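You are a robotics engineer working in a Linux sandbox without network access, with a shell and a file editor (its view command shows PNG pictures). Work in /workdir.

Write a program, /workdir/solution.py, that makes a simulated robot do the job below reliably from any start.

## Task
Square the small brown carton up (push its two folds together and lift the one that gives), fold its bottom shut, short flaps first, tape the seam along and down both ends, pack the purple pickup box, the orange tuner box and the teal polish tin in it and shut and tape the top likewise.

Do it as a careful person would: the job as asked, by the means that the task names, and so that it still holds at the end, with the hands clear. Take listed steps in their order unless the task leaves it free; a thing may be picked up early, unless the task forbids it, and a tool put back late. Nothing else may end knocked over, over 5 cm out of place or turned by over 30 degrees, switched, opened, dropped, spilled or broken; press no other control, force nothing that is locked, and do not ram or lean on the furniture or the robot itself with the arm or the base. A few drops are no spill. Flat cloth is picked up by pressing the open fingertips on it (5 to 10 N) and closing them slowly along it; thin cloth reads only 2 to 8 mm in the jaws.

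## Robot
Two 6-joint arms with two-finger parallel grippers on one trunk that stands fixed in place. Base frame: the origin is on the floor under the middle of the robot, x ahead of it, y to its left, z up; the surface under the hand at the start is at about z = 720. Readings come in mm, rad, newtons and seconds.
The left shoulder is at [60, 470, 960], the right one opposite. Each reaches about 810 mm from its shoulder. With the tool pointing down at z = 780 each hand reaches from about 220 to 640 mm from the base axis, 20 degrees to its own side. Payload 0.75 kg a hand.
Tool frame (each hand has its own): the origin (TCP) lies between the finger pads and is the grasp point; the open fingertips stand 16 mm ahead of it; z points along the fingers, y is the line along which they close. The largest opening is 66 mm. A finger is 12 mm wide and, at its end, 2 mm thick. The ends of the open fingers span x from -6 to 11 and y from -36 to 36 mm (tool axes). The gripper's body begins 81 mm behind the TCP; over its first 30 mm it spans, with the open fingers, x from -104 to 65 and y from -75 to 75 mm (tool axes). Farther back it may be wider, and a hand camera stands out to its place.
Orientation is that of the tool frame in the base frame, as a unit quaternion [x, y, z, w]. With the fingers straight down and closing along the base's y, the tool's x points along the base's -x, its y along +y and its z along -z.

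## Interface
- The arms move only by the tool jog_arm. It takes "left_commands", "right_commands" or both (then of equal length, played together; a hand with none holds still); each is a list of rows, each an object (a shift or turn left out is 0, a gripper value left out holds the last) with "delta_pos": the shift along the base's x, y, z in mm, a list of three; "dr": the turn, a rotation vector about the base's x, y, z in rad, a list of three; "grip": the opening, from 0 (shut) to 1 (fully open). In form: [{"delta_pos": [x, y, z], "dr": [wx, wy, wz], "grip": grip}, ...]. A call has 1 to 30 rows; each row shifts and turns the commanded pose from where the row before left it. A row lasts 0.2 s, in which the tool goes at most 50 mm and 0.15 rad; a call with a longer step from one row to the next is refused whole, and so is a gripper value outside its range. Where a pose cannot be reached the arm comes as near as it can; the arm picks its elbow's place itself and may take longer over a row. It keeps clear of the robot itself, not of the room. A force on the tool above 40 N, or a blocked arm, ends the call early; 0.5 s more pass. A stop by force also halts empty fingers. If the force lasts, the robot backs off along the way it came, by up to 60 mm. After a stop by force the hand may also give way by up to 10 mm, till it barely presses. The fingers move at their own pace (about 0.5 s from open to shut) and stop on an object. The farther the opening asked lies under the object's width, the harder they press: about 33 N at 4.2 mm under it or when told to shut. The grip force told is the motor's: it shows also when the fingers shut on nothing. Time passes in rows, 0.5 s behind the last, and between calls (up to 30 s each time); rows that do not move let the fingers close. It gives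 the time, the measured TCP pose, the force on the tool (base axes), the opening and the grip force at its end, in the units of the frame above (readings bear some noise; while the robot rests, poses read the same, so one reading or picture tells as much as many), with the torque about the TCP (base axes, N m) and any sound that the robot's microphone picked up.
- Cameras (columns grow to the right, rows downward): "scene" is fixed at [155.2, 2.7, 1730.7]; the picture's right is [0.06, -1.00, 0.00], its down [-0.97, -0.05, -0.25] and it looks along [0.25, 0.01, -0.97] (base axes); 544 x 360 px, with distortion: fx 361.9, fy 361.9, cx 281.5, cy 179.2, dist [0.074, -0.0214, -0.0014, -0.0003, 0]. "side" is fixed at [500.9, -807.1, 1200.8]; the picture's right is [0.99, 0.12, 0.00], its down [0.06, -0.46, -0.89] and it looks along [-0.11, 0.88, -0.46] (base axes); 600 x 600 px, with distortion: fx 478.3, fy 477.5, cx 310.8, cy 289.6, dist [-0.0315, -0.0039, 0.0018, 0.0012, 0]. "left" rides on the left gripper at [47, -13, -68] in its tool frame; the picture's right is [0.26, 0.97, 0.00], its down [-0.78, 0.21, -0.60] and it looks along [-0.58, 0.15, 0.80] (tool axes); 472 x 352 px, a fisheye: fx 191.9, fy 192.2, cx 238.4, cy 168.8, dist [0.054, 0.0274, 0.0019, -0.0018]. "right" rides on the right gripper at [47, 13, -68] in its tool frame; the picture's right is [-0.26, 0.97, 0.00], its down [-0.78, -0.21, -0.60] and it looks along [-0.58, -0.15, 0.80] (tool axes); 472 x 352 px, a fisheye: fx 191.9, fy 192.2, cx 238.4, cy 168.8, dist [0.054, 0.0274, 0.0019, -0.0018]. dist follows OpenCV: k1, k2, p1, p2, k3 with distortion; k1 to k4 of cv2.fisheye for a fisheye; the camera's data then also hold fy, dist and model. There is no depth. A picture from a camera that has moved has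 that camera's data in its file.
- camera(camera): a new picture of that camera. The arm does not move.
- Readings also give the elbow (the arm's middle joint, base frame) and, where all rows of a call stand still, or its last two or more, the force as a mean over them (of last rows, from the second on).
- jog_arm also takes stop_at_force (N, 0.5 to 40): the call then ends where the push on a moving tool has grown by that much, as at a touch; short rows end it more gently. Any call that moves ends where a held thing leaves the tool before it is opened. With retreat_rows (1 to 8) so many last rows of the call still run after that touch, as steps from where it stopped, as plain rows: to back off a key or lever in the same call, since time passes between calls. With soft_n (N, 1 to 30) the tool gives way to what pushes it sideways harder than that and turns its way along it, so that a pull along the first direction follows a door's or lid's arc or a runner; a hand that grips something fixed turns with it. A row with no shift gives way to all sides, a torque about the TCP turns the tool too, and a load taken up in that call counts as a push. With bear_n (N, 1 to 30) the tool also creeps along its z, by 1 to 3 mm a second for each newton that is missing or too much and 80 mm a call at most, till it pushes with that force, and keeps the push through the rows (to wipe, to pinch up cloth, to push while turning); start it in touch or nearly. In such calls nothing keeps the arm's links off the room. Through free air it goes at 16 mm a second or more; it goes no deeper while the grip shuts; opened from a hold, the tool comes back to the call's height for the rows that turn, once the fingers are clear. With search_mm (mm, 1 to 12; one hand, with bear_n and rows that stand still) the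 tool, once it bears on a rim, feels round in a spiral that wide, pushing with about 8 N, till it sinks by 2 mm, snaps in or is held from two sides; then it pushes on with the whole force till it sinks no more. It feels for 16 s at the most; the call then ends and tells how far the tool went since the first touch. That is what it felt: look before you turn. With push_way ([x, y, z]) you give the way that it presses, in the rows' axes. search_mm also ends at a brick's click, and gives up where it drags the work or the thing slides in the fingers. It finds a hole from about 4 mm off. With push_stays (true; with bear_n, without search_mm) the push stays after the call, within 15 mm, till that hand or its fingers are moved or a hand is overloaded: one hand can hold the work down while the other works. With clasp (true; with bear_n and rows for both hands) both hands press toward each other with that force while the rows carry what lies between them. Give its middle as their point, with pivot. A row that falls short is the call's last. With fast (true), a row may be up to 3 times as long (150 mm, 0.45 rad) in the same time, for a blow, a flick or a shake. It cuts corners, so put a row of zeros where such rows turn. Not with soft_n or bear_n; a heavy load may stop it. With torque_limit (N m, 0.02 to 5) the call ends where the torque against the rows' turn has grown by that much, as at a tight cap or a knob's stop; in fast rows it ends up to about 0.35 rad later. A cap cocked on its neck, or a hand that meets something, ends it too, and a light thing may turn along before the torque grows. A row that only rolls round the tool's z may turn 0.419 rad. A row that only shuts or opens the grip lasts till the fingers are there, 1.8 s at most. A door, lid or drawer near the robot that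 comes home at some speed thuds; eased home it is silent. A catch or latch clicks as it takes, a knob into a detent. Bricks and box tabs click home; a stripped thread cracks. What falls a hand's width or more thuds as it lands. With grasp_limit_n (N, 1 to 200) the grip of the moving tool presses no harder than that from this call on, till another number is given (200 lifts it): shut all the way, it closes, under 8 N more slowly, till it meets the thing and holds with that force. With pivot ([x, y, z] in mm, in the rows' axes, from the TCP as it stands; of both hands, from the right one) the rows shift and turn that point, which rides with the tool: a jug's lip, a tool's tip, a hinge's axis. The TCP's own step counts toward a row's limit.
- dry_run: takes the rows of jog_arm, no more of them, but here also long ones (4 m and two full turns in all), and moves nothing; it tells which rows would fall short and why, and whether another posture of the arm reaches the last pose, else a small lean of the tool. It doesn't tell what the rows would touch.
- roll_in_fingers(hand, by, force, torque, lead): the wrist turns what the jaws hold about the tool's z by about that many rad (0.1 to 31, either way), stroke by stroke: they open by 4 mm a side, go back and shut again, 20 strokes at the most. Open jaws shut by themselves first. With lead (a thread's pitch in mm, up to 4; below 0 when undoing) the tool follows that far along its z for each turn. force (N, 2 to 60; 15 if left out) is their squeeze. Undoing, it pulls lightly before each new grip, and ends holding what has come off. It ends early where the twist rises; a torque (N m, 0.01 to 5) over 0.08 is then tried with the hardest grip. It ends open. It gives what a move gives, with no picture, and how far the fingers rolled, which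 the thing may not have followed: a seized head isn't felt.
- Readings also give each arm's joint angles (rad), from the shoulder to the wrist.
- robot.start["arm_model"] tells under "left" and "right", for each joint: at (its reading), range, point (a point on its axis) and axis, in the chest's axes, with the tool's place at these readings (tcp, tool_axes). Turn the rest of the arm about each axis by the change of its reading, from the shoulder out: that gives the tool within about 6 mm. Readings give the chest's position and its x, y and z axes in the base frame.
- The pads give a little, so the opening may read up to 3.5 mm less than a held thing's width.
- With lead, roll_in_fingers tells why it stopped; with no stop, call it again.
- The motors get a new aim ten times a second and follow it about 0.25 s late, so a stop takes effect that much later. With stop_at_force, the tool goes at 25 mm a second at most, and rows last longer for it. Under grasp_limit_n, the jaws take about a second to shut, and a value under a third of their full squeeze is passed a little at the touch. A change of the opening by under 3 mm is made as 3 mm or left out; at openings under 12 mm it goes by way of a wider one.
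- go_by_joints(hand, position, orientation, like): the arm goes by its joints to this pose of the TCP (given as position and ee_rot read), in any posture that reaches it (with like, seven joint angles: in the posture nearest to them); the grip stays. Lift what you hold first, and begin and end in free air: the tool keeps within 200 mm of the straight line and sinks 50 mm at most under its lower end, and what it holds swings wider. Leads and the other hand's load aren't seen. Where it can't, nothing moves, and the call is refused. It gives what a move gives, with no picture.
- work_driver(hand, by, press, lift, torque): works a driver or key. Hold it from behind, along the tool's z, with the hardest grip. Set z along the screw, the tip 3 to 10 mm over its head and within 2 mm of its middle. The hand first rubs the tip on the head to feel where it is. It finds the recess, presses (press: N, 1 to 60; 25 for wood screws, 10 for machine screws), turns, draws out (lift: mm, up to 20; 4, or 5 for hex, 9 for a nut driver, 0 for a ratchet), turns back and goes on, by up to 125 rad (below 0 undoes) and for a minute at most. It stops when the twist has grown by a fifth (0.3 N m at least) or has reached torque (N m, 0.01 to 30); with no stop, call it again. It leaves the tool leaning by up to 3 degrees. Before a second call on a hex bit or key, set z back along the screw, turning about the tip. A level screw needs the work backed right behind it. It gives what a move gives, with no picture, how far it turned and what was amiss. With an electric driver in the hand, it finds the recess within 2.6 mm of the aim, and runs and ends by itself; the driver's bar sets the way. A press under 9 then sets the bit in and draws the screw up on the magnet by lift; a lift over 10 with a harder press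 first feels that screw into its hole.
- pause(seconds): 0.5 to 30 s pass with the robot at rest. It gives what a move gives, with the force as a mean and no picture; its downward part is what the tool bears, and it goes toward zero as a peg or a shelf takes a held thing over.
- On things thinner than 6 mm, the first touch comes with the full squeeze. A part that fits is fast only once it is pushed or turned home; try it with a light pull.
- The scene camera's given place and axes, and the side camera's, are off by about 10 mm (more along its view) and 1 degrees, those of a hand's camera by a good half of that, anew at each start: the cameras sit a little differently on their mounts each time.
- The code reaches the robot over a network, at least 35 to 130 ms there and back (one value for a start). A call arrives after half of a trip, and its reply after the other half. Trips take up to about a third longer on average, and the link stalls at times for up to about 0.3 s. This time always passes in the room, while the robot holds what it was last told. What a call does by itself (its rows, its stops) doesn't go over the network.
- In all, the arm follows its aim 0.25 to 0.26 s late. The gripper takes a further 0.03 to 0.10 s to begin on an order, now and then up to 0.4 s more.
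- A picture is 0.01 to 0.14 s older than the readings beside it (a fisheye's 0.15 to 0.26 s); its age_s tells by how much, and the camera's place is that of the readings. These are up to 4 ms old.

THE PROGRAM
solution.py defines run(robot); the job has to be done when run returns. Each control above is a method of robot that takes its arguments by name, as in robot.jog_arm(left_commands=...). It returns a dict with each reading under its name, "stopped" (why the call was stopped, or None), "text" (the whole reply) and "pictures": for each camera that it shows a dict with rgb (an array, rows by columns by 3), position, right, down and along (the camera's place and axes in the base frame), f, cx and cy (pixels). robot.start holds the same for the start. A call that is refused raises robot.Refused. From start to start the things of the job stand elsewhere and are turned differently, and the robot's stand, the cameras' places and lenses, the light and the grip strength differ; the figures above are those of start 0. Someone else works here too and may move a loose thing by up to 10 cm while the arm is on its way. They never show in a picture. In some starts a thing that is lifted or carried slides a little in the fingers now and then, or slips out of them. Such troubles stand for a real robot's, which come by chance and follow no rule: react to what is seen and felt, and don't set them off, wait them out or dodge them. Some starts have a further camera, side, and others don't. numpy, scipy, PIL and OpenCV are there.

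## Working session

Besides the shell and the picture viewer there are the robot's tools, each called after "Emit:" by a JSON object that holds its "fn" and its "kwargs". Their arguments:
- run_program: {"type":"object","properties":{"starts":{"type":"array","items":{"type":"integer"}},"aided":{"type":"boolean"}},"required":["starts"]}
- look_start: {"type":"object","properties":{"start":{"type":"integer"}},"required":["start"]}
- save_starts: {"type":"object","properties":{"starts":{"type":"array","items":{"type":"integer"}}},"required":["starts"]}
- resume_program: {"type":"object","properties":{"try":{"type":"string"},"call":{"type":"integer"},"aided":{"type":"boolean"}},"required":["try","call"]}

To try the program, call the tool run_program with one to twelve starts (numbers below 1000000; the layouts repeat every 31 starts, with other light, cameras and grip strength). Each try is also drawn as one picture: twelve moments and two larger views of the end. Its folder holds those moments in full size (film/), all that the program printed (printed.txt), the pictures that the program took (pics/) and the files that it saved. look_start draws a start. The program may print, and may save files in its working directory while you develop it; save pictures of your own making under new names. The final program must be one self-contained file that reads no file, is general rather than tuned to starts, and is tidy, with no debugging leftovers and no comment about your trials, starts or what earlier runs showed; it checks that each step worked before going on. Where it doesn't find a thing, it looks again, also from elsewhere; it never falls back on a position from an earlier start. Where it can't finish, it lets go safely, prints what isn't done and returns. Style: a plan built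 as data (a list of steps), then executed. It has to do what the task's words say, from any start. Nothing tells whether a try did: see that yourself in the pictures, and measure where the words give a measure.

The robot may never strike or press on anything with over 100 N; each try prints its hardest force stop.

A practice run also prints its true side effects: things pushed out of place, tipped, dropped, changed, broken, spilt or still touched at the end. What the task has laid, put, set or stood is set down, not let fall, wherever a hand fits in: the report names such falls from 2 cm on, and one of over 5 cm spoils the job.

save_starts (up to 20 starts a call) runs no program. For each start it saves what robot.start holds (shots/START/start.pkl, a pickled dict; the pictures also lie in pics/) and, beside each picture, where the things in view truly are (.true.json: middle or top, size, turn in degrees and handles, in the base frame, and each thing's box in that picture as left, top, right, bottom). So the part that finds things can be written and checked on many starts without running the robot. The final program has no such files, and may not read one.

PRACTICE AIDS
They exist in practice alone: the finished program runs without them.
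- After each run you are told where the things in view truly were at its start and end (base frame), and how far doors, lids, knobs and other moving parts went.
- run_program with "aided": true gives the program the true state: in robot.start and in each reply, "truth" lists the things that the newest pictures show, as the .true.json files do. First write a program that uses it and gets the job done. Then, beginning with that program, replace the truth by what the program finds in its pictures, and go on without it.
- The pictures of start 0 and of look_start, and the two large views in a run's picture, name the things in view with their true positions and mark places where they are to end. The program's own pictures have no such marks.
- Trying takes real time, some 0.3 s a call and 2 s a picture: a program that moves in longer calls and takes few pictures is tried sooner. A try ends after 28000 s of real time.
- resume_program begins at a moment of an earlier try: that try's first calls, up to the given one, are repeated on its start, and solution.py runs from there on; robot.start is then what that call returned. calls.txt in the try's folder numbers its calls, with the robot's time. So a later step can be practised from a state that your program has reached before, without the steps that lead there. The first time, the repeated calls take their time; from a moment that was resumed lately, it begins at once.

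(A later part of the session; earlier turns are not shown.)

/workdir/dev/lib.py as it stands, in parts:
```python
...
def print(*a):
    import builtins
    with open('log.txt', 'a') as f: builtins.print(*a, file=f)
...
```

```bash
cd /workdir; ls dev tools; wc -l dev/*.py
```

```text
dev:
aid.py
cam.py
e.py
lib.py
model.py
steps.py

tools:
common.py
env.py
fitk.py
last.sh
layouts.py
log.sh
mont.py
up.py
v.sh
   38 dev/aid.py
   34 dev/cam.py
   12 dev/e.py
  186 dev/lib.py
   11 dev/model.py
  134 dev/steps.py
  415 total
```

```bash
cd /workdir; cat dev/lib.py dev/cam.py dev/model.py dev/aid.py b.sh
```

```text
import numpy as np, cv2, pickle, time, re
from scipy.spatial.transform import Rotation as Rot
np.set_printoptions(precision=1, suppress=True, linewidth=200)
X, Y, Z = np.eye(3)
def print(*a):
    import builtins
    with open('log.txt', 'a') as f: builtins.print(*a, file=f)
def unit(v):
    v = np.asarray(v, float); return v / np.linalg.norm(v)
def turn(axis, deg):
    return Rot.from_rotvec(unit(axis) * np.radians(deg)).as_matrix()
def rotvec(R):
    return Rot.from_matrix(R).as_rotvec()
def frame(z, y):
    z = unit(z); y = unit(np.asarray(y, float) - z * np.dot(y, z))
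    return np.column_stack([np.cross(y, z), y, z])
def frame_x(z, x):
    z = unit(z); x = unit(np.asarray(x, float) - z * np.dot(x, z))
    return np.column_stack([x, np.cross(z, x), z])
DOWN = frame(-Z, Y)
def V(*a): return np.array(a, float)
def aim(az, tilt, roll=0):
    """Tool tilted from straight down toward the azimuth az, rolled about its own z."""
    return turn(Z, az) @ turn(Y, -tilt) @ DOWN @ turn(Z, roll)
def sind(a): return np.sin(np.radians(a))
def cosd(a): return np.cos(np.radians(a))
UP, FORE, WR, OFF = 305.9, 300.0, 199.8, 0.1965
LO = V(-3.0, -1.76, 0.09, -3.0, -1.78, -3.0); HI = V(3.0, 1.168, 3.05, 3.0, 2.145, 3.0)
def wrap(a): return (a + np.pi) % (2 * np.pi) - np.pi
def ik(side, p, R, q0=None):
    """side +1 left, -1 right. Joint angles nearest to q0, and the margin to the limits (rad)."""
    w = p - R[:, 2] * WR - V(60, 470 * side, 960)
    az = np.arctan2(w[1], w[0]); r = np.hypot(w[0], w[1]); d = np.hypot(r, w[2])
    c = (d * d - UP * UP - FORE * FORE) / (2 * UP * FORE); e = np.arccos(np.clip(c, -1, 1))
    q2 = np.arctan2(r, w[2]) - np.arctan2(FORE * np.sin(e), UP + FORE * np.cos(e)) - OFF; q3 = e + OFF
    n = V(-np.sin(az), np.cos(az), 0); a = q2 + q3; f = V(np.cos(az) * np.sin(a), np.sin(az) * np.sin(a), np.cos(a))
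    M = np.column_stack([np.cross(n, f), n, f]).T @ R
    b = np.arccos(np.clip(M[2, 2], -1, 1)); u = np.arctan2(M[1, 2], M[0, 2]); v = np.arctan2(M[2, 1], -M[2, 0])
    s = -side; sols = [V(s * az, q2, q3, s * u, b, s * v), V(s * az, q2, q3, s * wrap(u + np.pi), -b, s * wrap(v + np.pi))]
    if q0 is None: q = sols[0]
    else:
        sols = [q0 + wrap(q - q0) for q in sols]; q = min(sols, key=lambda q: np.abs(q - q0).sum())
    return q, min((q - LO).min(), (HI - q).min(), (600 - d) / 100)

class Hand:
    def __init__(s, name): s.name = name; s.side = 1 if name == 'left' else -1
    def read(s, r):
        n = s.name
        s.p = np.array(r[n + '_position'], float); s.R = Rot.from_quat(r[n + '_ee_rot']).as_matrix()
        s.f = np.array(r[n + '_ft_force'], float); s.m = np.array(r[n + '_moment'], float)
        s.open = r[n + '_opening']; s.q = np.array(r[n + '_joint angles'])[[0, 1, 3, 4, 5, 6]]; s.gf = r[n + '_gripper_force']
    def sync(s): s.cp, s.cR = s.p.copy(), s.R.copy()

class Bot:
    def __init__(s, robot, resume=None):
        s.robot = robot; s.L, s.R = Hand('left'), Hand('right'); s.truth = {}; s.n = 0; s.k = 0
        s.take(robot.start); s.L.sync(); s.R.sync(); s.hist = {}; s.mem = {}
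        if resume:
            import glob, os
            s.n = resume[1]; f = glob.glob('/workdir/runs/%03d_*/state.pkl' % resume[0])
            if f:
                s.hist = {k: v for k, v in pickle.load(open(f[0], 'rb')).items() if k <= s.n}
                st = pickle.loads(s.hist[s.n])
                for h in (s.L, s.R): h.__dict__.update(st[h.name])
                s.truth = {**st['truth'], **{k: dict(t, n=s.n) for k, t in s.truth.items()}}; s.mem = st['mem']
    def keep(s):
        s.hist[s.n] = pickle.dumps({'left': s.L.__dict__, 'right': s.R.__dict__, 'truth': s.truth, 'mem': s.mem})
    def done(s):
        s.keep(); pickle.dump(s.hist, open('state.pkl', 'wb'))
    def take(s, r):
        s.r = r
        if 'left_position' in r: s.L.read(r); s.R.read(r)
        for t in r.get('truth') or []: s.truth[t['name'].replace('small brown ', '')] = dict(t, n=s.n)
        return r
    def call(s, name, **k):
        s.keep(); s.n += 1
        return s.take(getattr(s.robot, name)(**k))
    def snap(s, *cams):
        out = []
        for c in cams:
            p = s.call('camera', camera=c)['pictures'][c]; out.append(p)
            cv2.imwrite('s%03d_%s.png' % (s.n, c), p['rgb'][..., ::-1])
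            pickle.dump((p, s.truth, {h.name: (h.p, h.R, h.q, h.open) for h in (s.L, s.R)}), open('s%03d_%s.pkl' % (s.n, c), 'wb'))
        return out
    def go(s, L=None, R=None, v=30, w=0.12, **opts):
        """L, R: waypoint or list of waypoints (p, R[, grip]); None keeps."""
        paths = {h: (p if isinstance(p, list) else [p]) for h, p in ((s.L, L), (s.R, R)) if p is not None}
        rows = {h: [] for h in paths}; poses = {h: [] for h in paths}
        at = {h: (h.cp, h.cR) for h in paths}
        for i in range(max(map(len, paths.values()))):
            seg = {}
            for h, path in paths.items():
                wp = path[min(i, len(path) - 1)]
                p = at[h][0] if wp[0] is None else np.array(wp[0], float); Rm = at[h][1] if wp[1] is None else wp[1]
                seg[h] = (p - at[h][0], rotvec(Rm @ at[h][1].T), wp[2] if len(wp) > 2 else None)
            n = max(1, *[int(np.ceil(max(np.linalg.norm(d) / v, np.linalg.norm(a) / w) - 1e-6)) for d, a, _ in seg.values()])
            for h, (d, a, g) in seg.items():
                for k in range(n):
                    row = {'delta_pos': (d / n).tolist(), 'dr': (a / n).tolist()}
                    if g is not None: row['grip'] = float(g)
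                    rows[h].append(row)
                    at[h] = (at[h][0] + d / n, Rot.from_rotvec(a / n).as_matrix() @ at[h][1]); poses[h].append(at[h])
        for h in rows:
            q = h.q; worst = (9, None); jump = 0
            for p, Rm in poses[h]:
                q1, m = ik(h.side, p, Rm, q); jump = max(jump, np.abs(q1 - q).max()); q = q1
                if m < worst[0]: worst = (m, q, p)
            if worst[0] < 0 or jump > 0.6: print('   ? ik', h.name, 'margin %.2f jump %.2f' % (worst[0], jump), np.degrees(worst[1]), worst[2])
        N = len(next(iter(rows.values())))
        for i in range(0, N, 30):
            r = s.call('jog_arm', **{h.name + '_commands': rows[h][i:i + 30] for h in rows}, **opts)
            short = re.search(r'out of reach[^\n]*?row (\d+)', r['text']); cut = re.search(r'row (\d+)', r['stopped'] or '') or short
            for h in rows: h.cp, h.cR = poses[h][i + int(cut[1]) - 1 if cut else min(i + 30, N) - 1]
            extra = [l for l in r['text'].split('\n') if l and not l.startswith(('clock', 'left_', 'right_', 'chest', 'left joints', 'right joints', 'stops so far', 'stopped in'))]
            if extra or r['stopped'] and 'as was asked' not in r['stopped']: print('   !', s.n, r['stopped'], extra)
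            for h in rows:
                if r['stopped'] or h.name + ' hand out of reach' in r['text']: h.sync()
                elif 'bear_n' in opts:
                    way = unit(opts['push_way']) if 'push_way' in opts else h.R[:, 2]
                    h.cp = h.cp + way * ((lean(h, h.p, h.R, -h.f)[0] - h.cp) @ way)
            if cut: r['stopped'] = r['stopped'] or 'out of reach'; break
        return r
    def reach(s, h, path, grip=None):
        """Through free air to the first pose of the path, in a posture from which the wrist can follow the rest."""
        here = ease(h.side, [(h.cp, h.cR)] + path, h.q); score, q = posture(h.side, path)
        if here < min(0.15, score - 0.03):
            p, R = path[0][:2]; print('   by joints', np.degrees(q).round(), round(here, 2), round(score, 2))
            s.call('go_by_joints', hand=h.name, position=p.tolist(), orientation=Rot.from_matrix(R).as_quat().tolist(), like=np.insert(q, 2, 0).tolist()); h.cp, h.cR = p.copy(), R
        return s.go(**{h.name[0].upper(): (path[0][0], path[0][1], grip)})
    def to(s, L=None, R=None, tol=1.5, tries=4, **k):
        """Go, carrying the present command offset, then correct by the readings."""
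        goals = {h: g for h, g in ((s.L, L), (s.R, R)) if g is not None}
        for i in range(tries):
            cmd = {}
            for h, g in goals.items():
                off = h.cp - h.p if i else np.zeros(3)
                if i == 0 or np.linalg.norm(g[0] - h.p) > tol: cmd[h.name[0].upper()] = (g[0] + np.clip(off, -15, 15),) + tuple(g[1:])
            if not cmd: break
            r = s.go(**cmd, **k)
            if r['stopped']: break
    def show(s, tag='', hands='lr'):
        print(s.n, tag, ' | '.join('%s p%s e%s a%s f%s o%.1f' % (h.name[0], h.p.round(), h.p - h.cp, np.degrees(rotvec(h.R @ h.cR.T)).round(), h.f, h.open) for h in (s.L, s.R) if h.name[0] in hands))
    def carton(s):
        out = []
        for k, t in sorted(s.truth.items()):
            if k == 'carton': out.append('C%s y%s t%s' % (V(*t['centre']).astype(int), t['yaw'], t['tilt']))
            elif k.startswith('carton') and 'now' in t: out.append(''.join(w[0] if w != 'back' else 'k' for w in k.split()[1:]) + '=%g' % t['now'])
        return ' '.join(out)

def run(robot):
    b = Bot(robot, globals().get('RESUME'))
    try: main(b)
    except Exception:
        import traceback; print(traceback.format_exc())
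    finally: b.done()
def axes(side, q):
    """Joint axes and points on them, and the TCP pose, at the joint angles q."""
    s = -side; az = s * q[0]; n = V(-np.sin(az), np.cos(az), 0); sh = V(60, 470 * side, 960)
    def along(a): return V(np.cos(az) * np.sin(a), np.sin(az) * np.sin(a), np.cos(a))
    el = sh + UP * along(q[1] + OFF); f = along(q[1] + q[2]); w = el + FORE * f
    A = np.column_stack([np.cross(n, f), n, f]) @ turn(Z, np.degrees(s * q[3])); B = A @ turn(Y, np.degrees(q[4])); R = B @ turn(Z, np.degrees(s * q[5]))
    return [s * Z, n, n, s * f, A[:, 1], s * B[:, 2]], [sh, sh, el, w, w, w], w + WR * R[:, 2], R
def jac(side, q):
    ax, pt, p, R = axes(side, q)
    return np.array([np.r_[np.cross(a, p - o), a] for a, o in zip(ax, pt)]).T
STIFF = V(75, 265, 227, 40, 120, 11) * 1000
def lean(h, p, R, F, at=None):
    """The command under which the hand rests at (p, R) while it exerts the force F at the point at."""
    q, _ = ik(h.side, p, R, h.q); M = np.zeros(3) if at is None else np.cross(at - p, F)
    _, _, p0, R0 = axes(h.side, q); _, _, p1, R1 = axes(h.side, q + jac(h.side, q).T @ np.r_[F, M] / STIFF)
    return p + p1 - p0, R1 @ R0.T @ R

def between(path, v=25, w=0.1):
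    yield path[0][:2]
    for (p0, R0, *_), (p1, R1, *_) in zip(path, path[1:]):
        a = rotvec(R1 @ R0.T); n = int(max(np.linalg.norm(p1 - p0) / v, np.linalg.norm(a) / w)) + 1
        for f in np.arange(1, n + 1) / n: yield p0 + (p1 - p0) * f, Rot.from_rotvec(a * f).as_matrix() @ R0
def ease(side, path, q):
    """How well the arm follows the path from the posture q: the least room to a joint's end, or to a wild swing of the wrist."""
    worst = 9
    for p, R in between(path):
        q1, room = ik(side, p, R, q); worst = min(worst, room, 0.7 - np.abs(q1 - q).max()); q = q1
    return worst
def posture(side, path):
    q, _ = ik(side, *path[0][:2]); flipped = V(*q[:3], wrap(q[3] + np.pi), -q[4], wrap(q[5] + np.pi))
    return max(((ease(side, path, k), k) for k in (q, flipped)), key=lambda e: e[0])
class Cam:
    def __init__(s, pic):
        s.rgb = pic['rgb']; s.p = np.array(pic['position'], float)
        u, _, vt = np.linalg.svd(np.column_stack([pic['right'], pic['down'], pic['along']])); s.R = u @ vt
        s.f = np.array([pic['f'], pic.get('fy', pic['f'])]); s.c = np.array([pic['cx'], pic['cy']])
        s.k = np.array(pic.get('dist', np.zeros(5)), float); s.fish = pic.get('model') == 'fisheye'
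    def px(s, P):
        q = (np.asarray(P, float) - s.p) @ s.R; k = s.k
        if s.fish:
            r = np.hypot(q[..., 0], q[..., 1]) + 1e-9; t = np.arctan2(r, q[..., 2]); t2 = np.minimum(t * t, 3.0)
            d = q[..., :2] * (t * (1 + t2 * (k[0] + t2 * (k[1] + t2 * (k[2] + t2 * k[3])))) / r)[..., None]
        else:
            z = np.maximum(q[..., 2], 1e-3); x, y = q[..., 0] / z, q[..., 1] / z; r2 = np.minimum(x * x + y * y, 2.0)
            g = 1 + r2 * (k[0] + r2 * (k[1] + r2 * k[4]))
            d = np.stack([x * g + 2 * k[2] * x * y + k[3] * (r2 + 2 * x * x), y * g + k[2] * (r2 + 2 * y * y) + 2 * k[3] * x * y], -1)
        return d * s.f + s.c
    def ray(s, uv):
        d = (np.asarray(uv, float) - s.c) / s.f; k = s.k
        if s.fish:
            td = np.linalg.norm(d, axis=-1) + 1e-9; t = td.copy()
            for _ in range(20): t2 = t * t; t = t + 0.6 * (td - t * (1 + t2 * (k[0] + t2 * (k[1] + t2 * (k[2] + t2 * k[3])))))
            q = np.concatenate([d * (np.sin(t) / td)[..., None], np.cos(t)[..., None]], -1)
        else:
            x, y = d[..., 0], d[..., 1]
            for _ in range(10):
                r2 = x * x + y * y; g = 1 + r2 * (k[0] + r2 * (k[1] + r2 * k[4]))
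                x, y = (d[..., 0] - 2 * k[2] * x * y - k[3] * (r2 + 2 * x * x)) / g, (d[..., 1] - k[2] * (r2 + 2 * y * y) - 2 * k[3] * x * y) / g
            q = np.stack([x, y, np.ones_like(x)], -1); q /= np.linalg.norm(q, axis=-1, keepdims=True)
        return q @ s.R.T
    def on_plane(s, uv, z):
        d = s.ray(uv); return s.p + d * ((z - s.p[2]) / d[..., 2])[..., None]
    def sample(s, P, img=None):
        uv = s.px(P).astype(np.float32)
        return cv2.remap(s.rgb if img is None else img, uv[..., 0], uv[..., 1], cv2.INTER_LINEAR)
LONG, SHORT, DEEP, FLAP, CARD = 210.0, 140.0, 101.0, 70.0, 3.5
TABLE = 720.0
def heading(az): return V(cosd(az), sind(az), 0)
def azimuth(v): return np.degrees(np.arctan2(v[1], v[0]))
class Carton:
    """Middle c; axes R (along the front wall, front to back, to the bottom end); th, the angle at its folds."""
    def __init__(s, c, R, th): s.c, s.R, s.th = np.array(c, float), R, th
    @property
    def g(s): return s.R @ V(cosd(s.th), sind(s.th), 0)
    def at(s, i, j, k=0): return s.c + s.R[:, 0] * i * LONG / 2 + s.g * j * SHORT / 2 + s.R[:, 2] * k
    def __repr__(s): return 'Carton(%s d%.0f e3%s th%.1f)' % (s.c.round(), azimuth(s.R[:, 0]), (s.R[:, 2] * 100).round(), s.th)
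from scipy.optimize import least_squares
ROLLER = V(142.5, -51.5, 0)
def gun_true(b, guess=None):
    t = b.truth['red tape gun']; c = V(*t['centre']); hv = V(*t['handles'][0]) - c
    def res(r):
        R = Rot.from_rotvec(r).as_matrix(); u = R[:, 0]
        ext = np.abs(R[2]) @ V(307, 125, 58)
        return np.r_[R @ V(-93.8, -18.2, 0) - hv, np.degrees(np.arccos(np.clip(R[2, 2], -1, 1))) - t['tilt'],
                     2 * np.hypot(u[0], u[1]) * np.degrees(wrap(np.arctan2(u[1], u[0]) - np.radians(t['yaw']))), (ext - np.diff(t['foot_top_z'])) / 2]
    gs = [rotvec(guess)] if guess is not None else Rot.random(20, random_state=1).as_rotvec()
    r = min((least_squares(res, g) for g in gs), key=lambda r: r.cost)
    return c, Rot.from_rotvec(r.x).as_matrix()
def gun_in_hand(b):
    c, R = gun_true(b); h = b.R
    return h.R.T @ (c + R @ ROLLER - h.p), h.R.T @ R
def gun_R(travel, lean):
    u = -(Z * cosd(lean) + travel * sind(lean)); w = -(travel * cosd(lean) - Z * sind(lean))
    return np.column_stack([u, w, np.cross(u, w)])
def gun_report(b, tag, travel):
    c, R = gun_true(b); o, G = gun_in_hand(b)
    print('   gun', tag, 'roller', c + R @ ROLLER, 'lean %.0f' % np.degrees(np.arctan2(-R[:, 0] @ travel, -R[2, 0])), 'n', (R[:, 2] * 100).round(), 'in hand', o.round(), 'u', (G[:, 0] * 100).round(), 'M', np.round(b.R.m * 100))
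def true_carton(b):
    T = {k[7:]: t for k, t in b.truth.items() if k.startswith('carton ') and 'pivot' in t}
    n = max(t.get('n', 0) for t in T.values()); T = {k: t for k, t in T.items() if t.get('n', 0) == n}
    th = [180 - t['now'] if k == 'back wall' else t['now'] for k, t in T.items() if k.endswith('wall')]
    m = Carton(V(0, 0, 0), np.eye(3), th[0] if th else b.mem.get('th', 90)); b.mem['th'] = m.th; A, B = [], []; g = m.g; o = np.cross(g, Z)
    for k, t in T.items():
        w = k.split()
        if w[1] == 'wall': p, ax = m.at(*{'right': (1, -1), 'back': (1, 1), 'left': (-1, 1)}[w[0]]), Z
        else:
            e = 1 if w[1] == 'bottom' else -1
            p, ax = {'front': (m.at(0, -1, e * 50.5) - Y * 1.7, -X), 'back': (m.at(0, 1, e * 50.5) + Y * 1.7, X), 'right': (m.at(1, 0, e * 47) + o * 1.7, -g), 'left': (m.at(-1, 0, e * 47) - o * 1.7, g)}[w[0]]; ax = ax * e
        A += [p - ax * 30, p + ax * 30]; B += [V(*t['pivot']) - V(*t['axis']) * 30, V(*t['pivot']) + V(*t['axis']) * 30]
    A, B = np.array(A), np.array(B); R = Rot.align_vectors(B - B.mean(0), A - A.mean(0))[0].as_matrix()
    return Carton(B.mean(0) - R @ A.mean(0), R, m.th)
def flaps(b): return ' '.join(''.join(w[0] if w != 'back' else 'k' for w in k.split()[1:3]) + '=%.0f' % t['now'] for k, t in sorted(b.truth.items()) if k.endswith('flap') and abs(t['now']) > 1)
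def sh(b, tag='', hands='lr'):
    print(b.n, tag, ' | '.join('%s p%s e%s f%s o%.0f' % (h.name[0], h.p.round(), (h.p - h.cp).round(), h.f.round(), h.open) for h in (b.L, b.R) if h.name[0] in hands), true_carton(b), flaps(b))
#!/bin/bash
/workdir/build.sh dev/model.py dev/aid.py dev/steps.py dev/e.py
```

```bash
cd /workdir; cat dev/steps.py dev/e.py build.sh tools/log.sh tools/v.sh tools/env.py; ls runs | tail -5; cat /tmp/a.py
```

```text
LOW, HIGH, MID = V(9, 0, 16), V(-4, 0, 16), V(2.5, 0, 16)
def tip(p, R, at=LOW, grip=None): return (p - R @ at, R, grip)
def touch_down(b, h, way=-Z, far=25, force=4):
    return b.go(**{h.name[0].upper(): (h.cp + way * far, None)}, v=2, stop_at_force=force)['stopped']

def slide_flat(b, m, fold, yaw):
    L, R = b.L, b.R; a0 = m.at(-1, -1); a0[2] = TABLE; y0 = azimuth(m.R[:, 0])
    def poses(f, z):
        az = y0 + f * (yaw - y0); a = a0 + (fold - a0) * f + Z * z
        return dict(L=tip(a + heading(az) * 45, aim(az, 30), grip=1), R=tip(a + heading(az) * 270, aim(az + 180, 15), grip=1))
    b.go(**poses(0, 120)); b.go(**poses(0, 28), v=20); b.to(**poses(0, 24), v=5, tol=2.5, tries=2)
    touch_down(b, R); touch_down(b, L); sh(b, 'on flat')
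    p0 = poses(0, 0); off = {k: h.p - p0[k][0] for k, h in (('L', L), ('R', R))}
    path = [poses(f, 0) for f in np.linspace(0, 1, 5)]
    b.go(**{k: [lean(h, p[k][0] + off[k], p[k][1], -Z * 7) for p in path] for k, h in (('L', L), ('R', R))}, v=8, w=0.04); sh(b, 'slid')
    b.go(L=(L.p + Z * 50, None), R=(R.p + Z * 50, None)); sh(b, 'up')

def open_tube(b, m, tilts=(23, 24), push=21):
    L, R = b.L, b.R; d = m.R[:, 0] * V(1, 1, 0); az = azimuth(d); a = m.at(-1, -1); a[2] = TABLE
    RL, RR = aim(az, tilts[0]), aim(az + 180, tilts[1])
    def both(z): return dict(L=tip(a - d * 15 + Z * z, RL, grip=0.6), R=tip(a + d * 365 + Z * z, RR, grip=0.6))
    b.go(**both(50)); b.go(**both(18), v=15); b.to(**both(10), v=5, tol=1.5, tries=2)
    touch_down(b, R); touch_down(b, L); l0, r0 = L.p + RL @ LOW, R.p + Z
    b.go(R=(R.cp + Z * 2, None), L=lean(L, L.p, RL, -Z * 6), v=2); lift = 0
    for k in range(14):
        F = max(R.f @ d, 0)
        if F > push - 2.5: break
        r0 = r0 + d * ((R.p - r0) @ d); lift = np.clip(lift + 0.5 * (r0[2] - R.p[2]), -4, 4)
        b.go(R=lean(R, r0 + Z * lift, RR, -d * min(push, F + 6)), L=lean(L, l0 - RL @ LOW, RL, d * 0.8 * max(F - 2, 0) - Z * 6), v=4); sh(b, 'ramp')
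    r0 = r0 + d * ((R.p - r0) @ d); hinge = r0 + RR @ HIGH - SHORT * (d * cosd(2) + Z * sind(2))
    def span(): return np.linalg.norm(R.p + R.R @ HIGH - L.p - L.R @ HIGH)
    def hands(th, F, top):
        f = np.interp(top, (40, 100), (0, 1)); shift = d * 45 * f; up = max(0, th - 90) * 0.75
        Rl = aim(az, np.interp(top, (40, 75, 125), (tilts[0], 40, 44))); Rr = aim(az + 180, np.interp(th, (45, 90, 125), (tilts[1], 52, 62)))
        left = LONG * (d * (1 - cosd(up)) + Z * sind(up)); p = hinge + SHORT * (d * cosd(th - up) + Z * sind(th - up)); way = unit(p - (hinge - d * LONG + left))
        return (lean(L, l0 + shift + left + Z * min(4, 20 * f) - Rl @ LOW, Rl, way * F * 0.8 - Z * 6 * (top <= 40)), lean(R, p + shift - Rr @ HIGH, Rr, -way * F))
    def sweep(angles, forces, top=0):
        l, r = zip(*[hands(t, F, max(t, top)) for t, F in zip(angles, forces)]); b.go(L=list(l), R=list(r), v=8); sh(b, 'th%d span %.1f' % (angles[-1], span()))
    flat = span(); sweep([8, 14], [push] * 2); sweep([20, 30, 38], [15, 10, 7])
    if span() > flat - 9:
        sweep([30, 20, 10, 2], [5, 7, 7, 5]); b.go(R=(R.p + d * 15 + Z * 4, None), L=(L.p + Z * 4, None), v=8); b.go(R=(R.p + Z * 50, None), L=(L.p + Z * 50, None))
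        return False
    sweep(range(45, 101, 5), [5] * 12)
    sweep(range(105, 121, 5), [5] * 4); sweep([125, 130], [6, 7]); b.snap('side')
    for k in range(3):
        b.call('pause', seconds=15); sweep(range(125, 99, -5), [3] * 6, 130); sweep(range(105, 131, 5), [5] * 6, 130)
    sweep(range(125, 59, -5), np.linspace(3, 0, 14), 130)
    b.go(R=(R.cp + d * 50, None), L=(L.cp + Z * 6 - d * 8, None)); b.go(L=(L.cp + Z * 150 - d * 40, None)); sh(b, 'open')
    return True

def held_by(h, m0, p0, R0):
    """The hand's pose that brings the carton, taken at m0 from (p0, R0), to the middle c and the axes R."""
    return lambda c, R: (c + R @ m0.R.T @ (p0 - m0.c), R @ m0.R.T @ R0)

def stand_up(b, m, spot, yaw):
    h = b.R; e3 = m.R[:, 2]; g = m.g; z = -unit(e3 + g * 0.9); Rg = frame_x(z, unit(e3 - g / 0.9))
    p = m.at(1, -0.1, 47 + FLAP - 25); up = np.column_stack([heading(yaw), heading(yaw + 90), Z]); rv = rotvec(up @ m.R.T); end = V(*spot, TABLE + 121)
    def carry(pose):
        return [pose(m.c + Z * 50, m.R)] + [pose((m.c + (end - m.c) * f) * V(1, 1, 0) + Z * (TABLE + 170), Rot.from_rotvec(rv * f).as_matrix() @ m.R) for f in np.linspace(0, 1, 7)[1:]]
    b.go(R=(h.cp + Z * 70, None)); b.reach(h, [(p - z * 60 + Z * 70, Rg), (p - z * 60, Rg), (p, Rg)] + carry(held_by(h, m, p, Rg)), 0.6)
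    b.go(R=(p - z * 60, Rg)); b.to(R=(p, Rg), v=10, tol=2, tries=2); sh(b, 'at flap', 'r'); print(np.degrees(h.q))
    b.go(R=(None, None, 0)); sh(b, 'pinched', 'r'); b.snap('side')
    pose = held_by(h, m, h.p, h.R); way = carry(pose)
    b.go(R=way[:1], v=15); sh(b, 'lifted', 'r')
    b.go(R=way[1:], v=25, w=0.1); sh(b, 'turned', 'r'); print(np.degrees(h.q))
    b.to(R=pose(end + Z * 15, up), v=8, tol=2, tries=2); sh(b, 'low', 'r')
    b.to(R=pose(end, up), v=4, tol=2, tries=2); sh(b, 'down', 'r')
    b.go(R=(None, None, 0.5)); b.go(R=(h.cp - h.R[:, 2] * 80, None), v=15); sh(b, 'free', 'r')

def swivel(b, m, spot, yaw):
    """Pinch the right short flap from above and bring the standing carton to the spot and heading."""
    h = b.R; up = np.sign(m.R[2, 2]); p = m.at(1, 0, up * (47 + FLAP - 25)); o = np.cross(m.g, Z); Rg = frame(-Z, o * np.sign(o[1]))
    to = turn(Z, yaw - azimuth(m.R[:, 0])) @ m.R; end = V(*spot, m.c[2])
    b.reach(h, [(p + Z * 70, Rg), (p, Rg), held_by(h, m, p, Rg)(end, to)], 0.6); b.to(R=(p, Rg), v=12, tol=2, tries=2)
    b.go(R=(None, None, 0)); pose = held_by(h, m, h.p, h.R); sh(b, 'pinched', 'r')
    b.go(R=[pose(m.c + Z * 14, m.R), pose(end + Z * 14, to)], v=12, w=0.08); b.to(R=pose(end, to), v=4, tol=2, tries=3)
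    b.go(R=(None, None, 0.5)); b.go(R=(h.cp + Z * 80, None), v=15); sh(b, 'swivelled', 'r')

def flap_frames(m, short):
    """Hinge middle and outward way of the two upper flaps of a pair, the left hand's first."""
    up = np.sign(m.R[2, 2])
    if short: out = [(m.at(i, 0, up * 47), unit(np.cross(m.g, m.R[:, 2])) * i) for i in (-1, 1)]
    else: out = [(m.at(0, j, up * 50.5), m.R[:, 1] * j) for j in (-1, 1)]
    return sorted([(H, unit(o * V(1, 1, 0))) for H, o in out], key=lambda f: -f[1][1])
def on_flap(f, phi, rho, tilt, roll=0, grip=0, along=0):
    H, o = f
    return tip(H + rho * (Z * cosd(phi) - o * sind(phi)) + 6 * (o * cosd(phi) + Z * sind(phi)) + np.cross(Z, o) * along, aim(azimuth(-o), tilt, roll), MID, grip)
def best_roll(h, make, rolls=(0, 180)):
    sc = [(min(0.3, posture(h.side, make(r))[0]) + 0.1 * (ease(h.side, [(h.cp, h.cR)] + make(r), h.q) > 0.1), r) for r in rolls]; print('   rolls', h.name, sc)
    return max(sc)[1]
def park(b, h):
    k = h.name[0].upper(); b.go(**{k: (h.cp * V(1, 1, 0) + Z * max(h.cp[2], 1030), None)})
    b.reach(h, [(V(330, 260 * h.side, 1040), aim(-45 * h.side, 15))])
def start_flap(b, h, m, f, to=42):
    H, o = f; Rg = frame(-Z, o * np.sign(o @ h.R[:, 1])); p = H + Z * 52; k = h.name[0].upper()
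    b.go(**{k: (p + Z * 40, Rg, 0.5)}); b.to(**{k: (p, Rg)}, v=12, tol=2, tries=2); b.go(**{k: (None, None, 0)}); sh(b, 'pinched', 'r')
    p0, R0 = h.p, h.R; H = p0 * V(1, 1, 0) + Z * H[2]; ax = np.cross(o, Z)
    def at(phi, F): T = turn(ax, phi); return lean(h, H + T @ (p0 - H), T @ R0, -Z * F, H)
    b.go(**{k: [at(phi, 3) for phi in np.linspace(0, to + 6, 6)]}, w=0.06); sh(b, 'bent', 'r'); b.call('pause', seconds=2)
    b.go(**{k: [at(to - 10, 1), at(to - 20, 0)]}, w=0.06); b.go(**{k: (None, None, 0.6)}); sh(b, 'open', 'r'); b.go(**{k: (h.p - h.R[:, 2] * 80, None)}, v=15); sh(b, 'free', 'r')
def take_gun(b):
    h = b.R; c, G = gun_true(b); az = azimuth(G[:, 0]); p = c + G @ V(-39, -18, 0); p[2] = 743; Rg = aim(az, 10); b.mem['gun'] = (c, G)
    b.reach(h, [(p + Z * 130, Rg), (p, Rg)], 0.85); b.go(R=(p + Z * 45, Rg)); b.to(R=(p, Rg), v=10, tol=2, tries=3); b.go(R=(None, None, 0)); b.show('gun', 'r')
    b.go(R=(h.cp + Z * 50, None), v=10); b.go(R=(h.cp + Z * 150, None)); gun_report(b, 'lifted', X)
def finger(p, R, side, gap, F=None, h=None):
    """The pose that puts the tip of the finger on that side (along the tool's y) at p."""
    at = MID + Y * side * gap / 2
    q = lean(h, p - R @ at, R, F, p) if F is not None else (p - R @ at, R)
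    return (*q, gap / 66)
def fork(b, h, corner, along, inward, tag=''):
    """corner: where the hinges of the short and the long flap meet; along, inward: the ways into the carton from there."""
    k = h.name[0].upper(); R0 = aim(azimuth(along), 62); side = np.sign(R0[:, 1] @ inward); ax = np.cross(Z, inward); I = corner + along * 38 + inward * 36
    b.reach(h, [finger(I + Z * 110 - along * 25, R0, side, 66), finger(I, R0, side, 66), finger(I, turn(ax, 80) @ R0, side, 0)], 1)
    b.to(**{k: finger(I + Z * 55 - along * 10, R0, side, 66)}, tries=3); off = h.cp - h.p; sh(b, 'over')
    def at(a, gap, dz, F, ds=0): p = finger(I + Z * dz + inward * ds, turn(ax, a) @ R0, side, gap, -Z * F, h); return (p[0] + off * V(1, 1, 0), p[1], p[2])
    b.go(**{k: at(0, 66, -4, 9)}, v=10); sh(b, 'down'); b.snap('side')
    for a, gap, dz, F, ds in ((20, 62, -2, 9, 0), (35, 52, 0, 9, 4), (50, 40, 3, 8, 8), (65, 24, 6, 6, 10), (78, 8, 9, 4, 12)):
        b.go(**{k: at(a, gap, dz, F, ds)}, w=0.07); sh(b, 'a%d' % a)
    b.snap('side', 'scene'); b.call('pause', seconds=4)
    b.go(**{k: (h.cp + Z * 6, None, 0.3)}); b.go(**{k: (h.cp - along * 70 + Z * 8, None)}, v=12); sh(b, 'out'); b.go(**{k: (h.cp + Z * 100, None)})
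class Taper:
    def __init__(s, b):
        s.b = b; m = true_carton(b); s.T = -m.R[:, 0] * np.sign(-m.R[1, 0]); s.top = m.c + Z * 52.3; s.o, s.G = gun_in_hand(b); s.off = (b.R.cp - b.R.p)
    def pose(s, a, z, lam, F=None):
        Rg = gun_R(s.T, lam) @ s.G.T; p = s.top + s.T * a + Z * z
        return (p - Rg @ s.o, Rg) if F is None else lean(s.b.R, p - Rg @ s.o, Rg, F, p)
    def rep(s, tag=''):
        b = s.b; T = s.T; c, Gw = gun_true(b); r = c + Gw @ ROLLER - true_carton(b).c - Z * 52.3; o1, G1 = gun_in_hand(b)
        print(b.n, tag, 'roller', V(r @ T, r @ np.cross(Z, T), r[2]).round(), 'lean %.0f tilt %.0f yaw %.0f' % (np.degrees(np.arctan2(-Gw[:, 0] @ T, -Gw[2, 0])), np.degrees(Gw[2, 2]), np.degrees(Gw[:, 2] @ T)), 'hand', o1.round(), 'fR', V(b.R.f @ T, b.R.f[2]).round(), 'fL', V(b.L.f @ T, b.L.f[2]).round(), true_carton(b).c.round(), flaps(b))
    def step(s, a, z, lam, F=None, v=5):
        q = s.pose(a, z, lam, F); r = s.b.go(R=(q[0] + s.off, q[1]), v=v, w=0.08); s.rep(); return r
    def settle(s, a, z, lam):
        s.step(a, z, lam, v=15)
        for k in range(2): s.o, s.G = gun_in_hand(s.b); s.off = s.b.R.cp - s.b.R.p; s.step(a, z, lam)
RESUME=(35,187)
def main(b):
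    L, R = b.L, b.R; t = Taper(b); T = t.T; n = np.cross(Z, T); t.off = V(0, 0, 8)
    t.step(-119, 0, -10, T * 6); t.step(-116, 8, -8, T * 4 - Z * 4); t.step(-108, 11, -4, T * 2 - Z * 6); t.step(-60, 11, 0, T * 2 - Z * 6); t.step(10, 11, 0, T * 2 - Z * 6)
    b.go(L=(L.p + Z * 25 + T * 20, None), v=8); t.rep('left off'); b.go(L=(L.cp + Z * 40 + T * 40 - n * 60, None)); b.snap('side', 'left')
    Rl = aim(-95, 42); p = t.top - T * 25 - n * 48
    b.go(L=tip(p + Z * 50 - n * 60, Rl, MID, 0)); t.step(55, 11, 5, T * 2 - Z * 6)
    b.to(L=tip(p + Z * 20, Rl, MID), tries=3); off = (L.cp - L.p) * V(1, 1, 0); q = lean(L, p - Rl @ MID, Rl, -Z * 10); b.go(L=(q[0] + off, q[1]), v=8); t.rep('left on')
    t.step(100, 11, 20, T * 2 - Z * 6); t.step(108, 11, 30, T * 2 - Z * 6); t.step(116, 8, 42, -T * 3 - Z * 5); t.step(119, 0, 55, -T * 6 - Z * 2); b.snap('side', 'scene')
    t.step(119, -25, 60, -T * 7 - Z * 2); t.step(119, -55, 60, -T * 7 - Z * 2); b.snap('side')
    for lam in (50, 40, 30, 20): t.step(119, -55, lam, -T * 6)
    b.snap('side'); t.step(160, -50, 20); t.step(200, 0, 20); b.snap('side', 'scene')
#!/bin/bash
cd /workdir; cat dev/lib.py dev/cam.py "$@" > solution.py; python3 -m py_compile solution.py
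#!/bin/bash
R=$(/workdir/tools/last.sh); echo $R
cat $R/log.txt | sed 's/ a\[[^]]*\]//g; s/ o66.0//g; s/ o0.0//g; s/ (the readings are from after the stop); the commanded pose is now the measured one//; s/\.\([] ]\)/\1/g; s/  */ /g; s/\[ /[/g; s/ \]/]/g; s/ [a-z][bt]f=-\?0\(\.[0-4]\)\?\b//g; s/ kw=[0-9.]*//; s/ rw=[0-9.]*//' | awk '/^C\[/{printf " %s",$0; next}{printf "\n%s",$0}END{print ""}'
#!/bin/bash
# montage of the newest run's snaps of one camera: v.sh side [cols] [height] [crop]
cd /workdir; R=$(tools/last.sh); rm -f view/m.png
python3 tools/mont.py view/m.png ${2:-3} ${3:-380} $(for f in $R/s*$1.png; do echo $f${4:+:$4}; done)
import builtins
_src = ''.join(open('/workdir/dev/%s.py' % f).read() + '\n' for f in ('lib', 'cam', 'model', 'aid', 'steps'))
exec(_src, globals()); print = builtins.print
032_start8
033_start8
034_start8
035_start8
036_start8
import sys; sys.path.insert(0,'/workdir/tools')
from env import *
for flip in (1,-1):
  for piv in (35,15):
    u=V(-cosd(piv)*flip,0,sind(piv)); n=V(-sind(piv)*flip,0,-cosd(piv)); G=np.column_stack([u,np.cross(n,u),n]); o=G@V(181,-33,0)
    for c in ((380,-110),(400,-150)):
      row=[]
      for Taz in (120,130,140,150,160,170,180):
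        T=heading(Taz); sc=[]
        for z in (893,824):
          top=V(*c,z)
          def pose(a,h,lam): Rg=gun_R(T,lam)@G.T; return (top+T*a+Z*h-Rg@o,Rg)
          path=[pose(-140,-45,-30),pose(-80,-45,-30),pose(-110,11,-10),pose(0,0,0),pose(100,0,25),pose(100,0,55),pose(90,-50,60),pose(110,-50,25),pose(170,-20,25)]
          s,q=posture(-1,path); sc.append('%5.2f%s'%(s,'+' if q[4]>0 else '-'))
        row.append('%d:%s'%(Taz,'/'.join(sc)))
      print(flip,piv,c,'  '.join(row))
```

View /workdir/start0/pics/000_side.png

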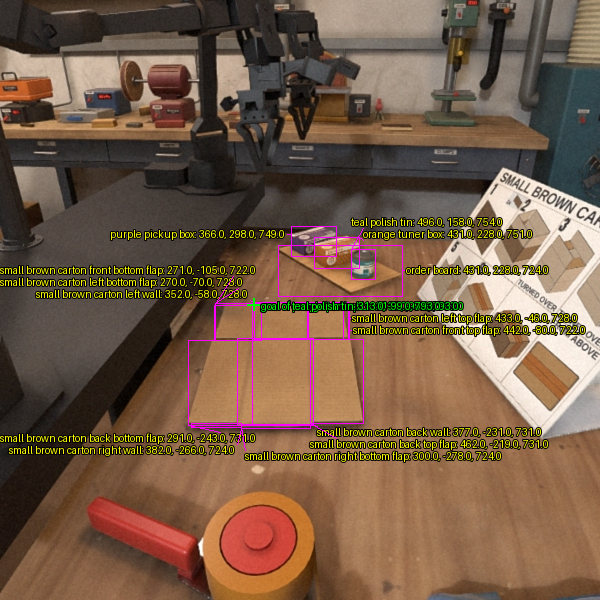

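```bash
cd /workdir; ls view; ls start0/pics; cat start0/pics/000_scene.true.json 2>/dev/null | head -c 1500; python3 - <<'E'
import cv2
a=cv2.imread('/workdir/shots/0/pics/000_scene.png'); print(a.shape)
E
ls shots/0/pics; ls runs/036_start8 | head -40
```

```text
a.png
b.png
k.png
layouts.png
m.png
m0.png
m1.png
000_left.json
000_left.png
000_right.json
000_right.png
000_scene.json
000_scene.png
000_side.json
000_side.png
(360, 544, 3)
000_left.json
000_left.png
000_left.true.json
000_right.json
000_right.png
000_right.true.json
000_scene.json
000_scene.png
000_scene.true.json
000_side.json
000_side.png
000_side.true.json
calls.txt
film
film.png
log.txt
pics
printed.txt
s195_side.pkl
s195_side.png
s196_left.pkl
s196_left.png
s207_side.pkl
s207_side.png
s208_scene.pkl
s208_scene.png
s211_side.pkl
s211_side.png
s216_side.pkl
s216_side.png
s219_side.pkl
s219_side.png
s220_scene.pkl
s220_scene.png
solution.py
state.pkl
```

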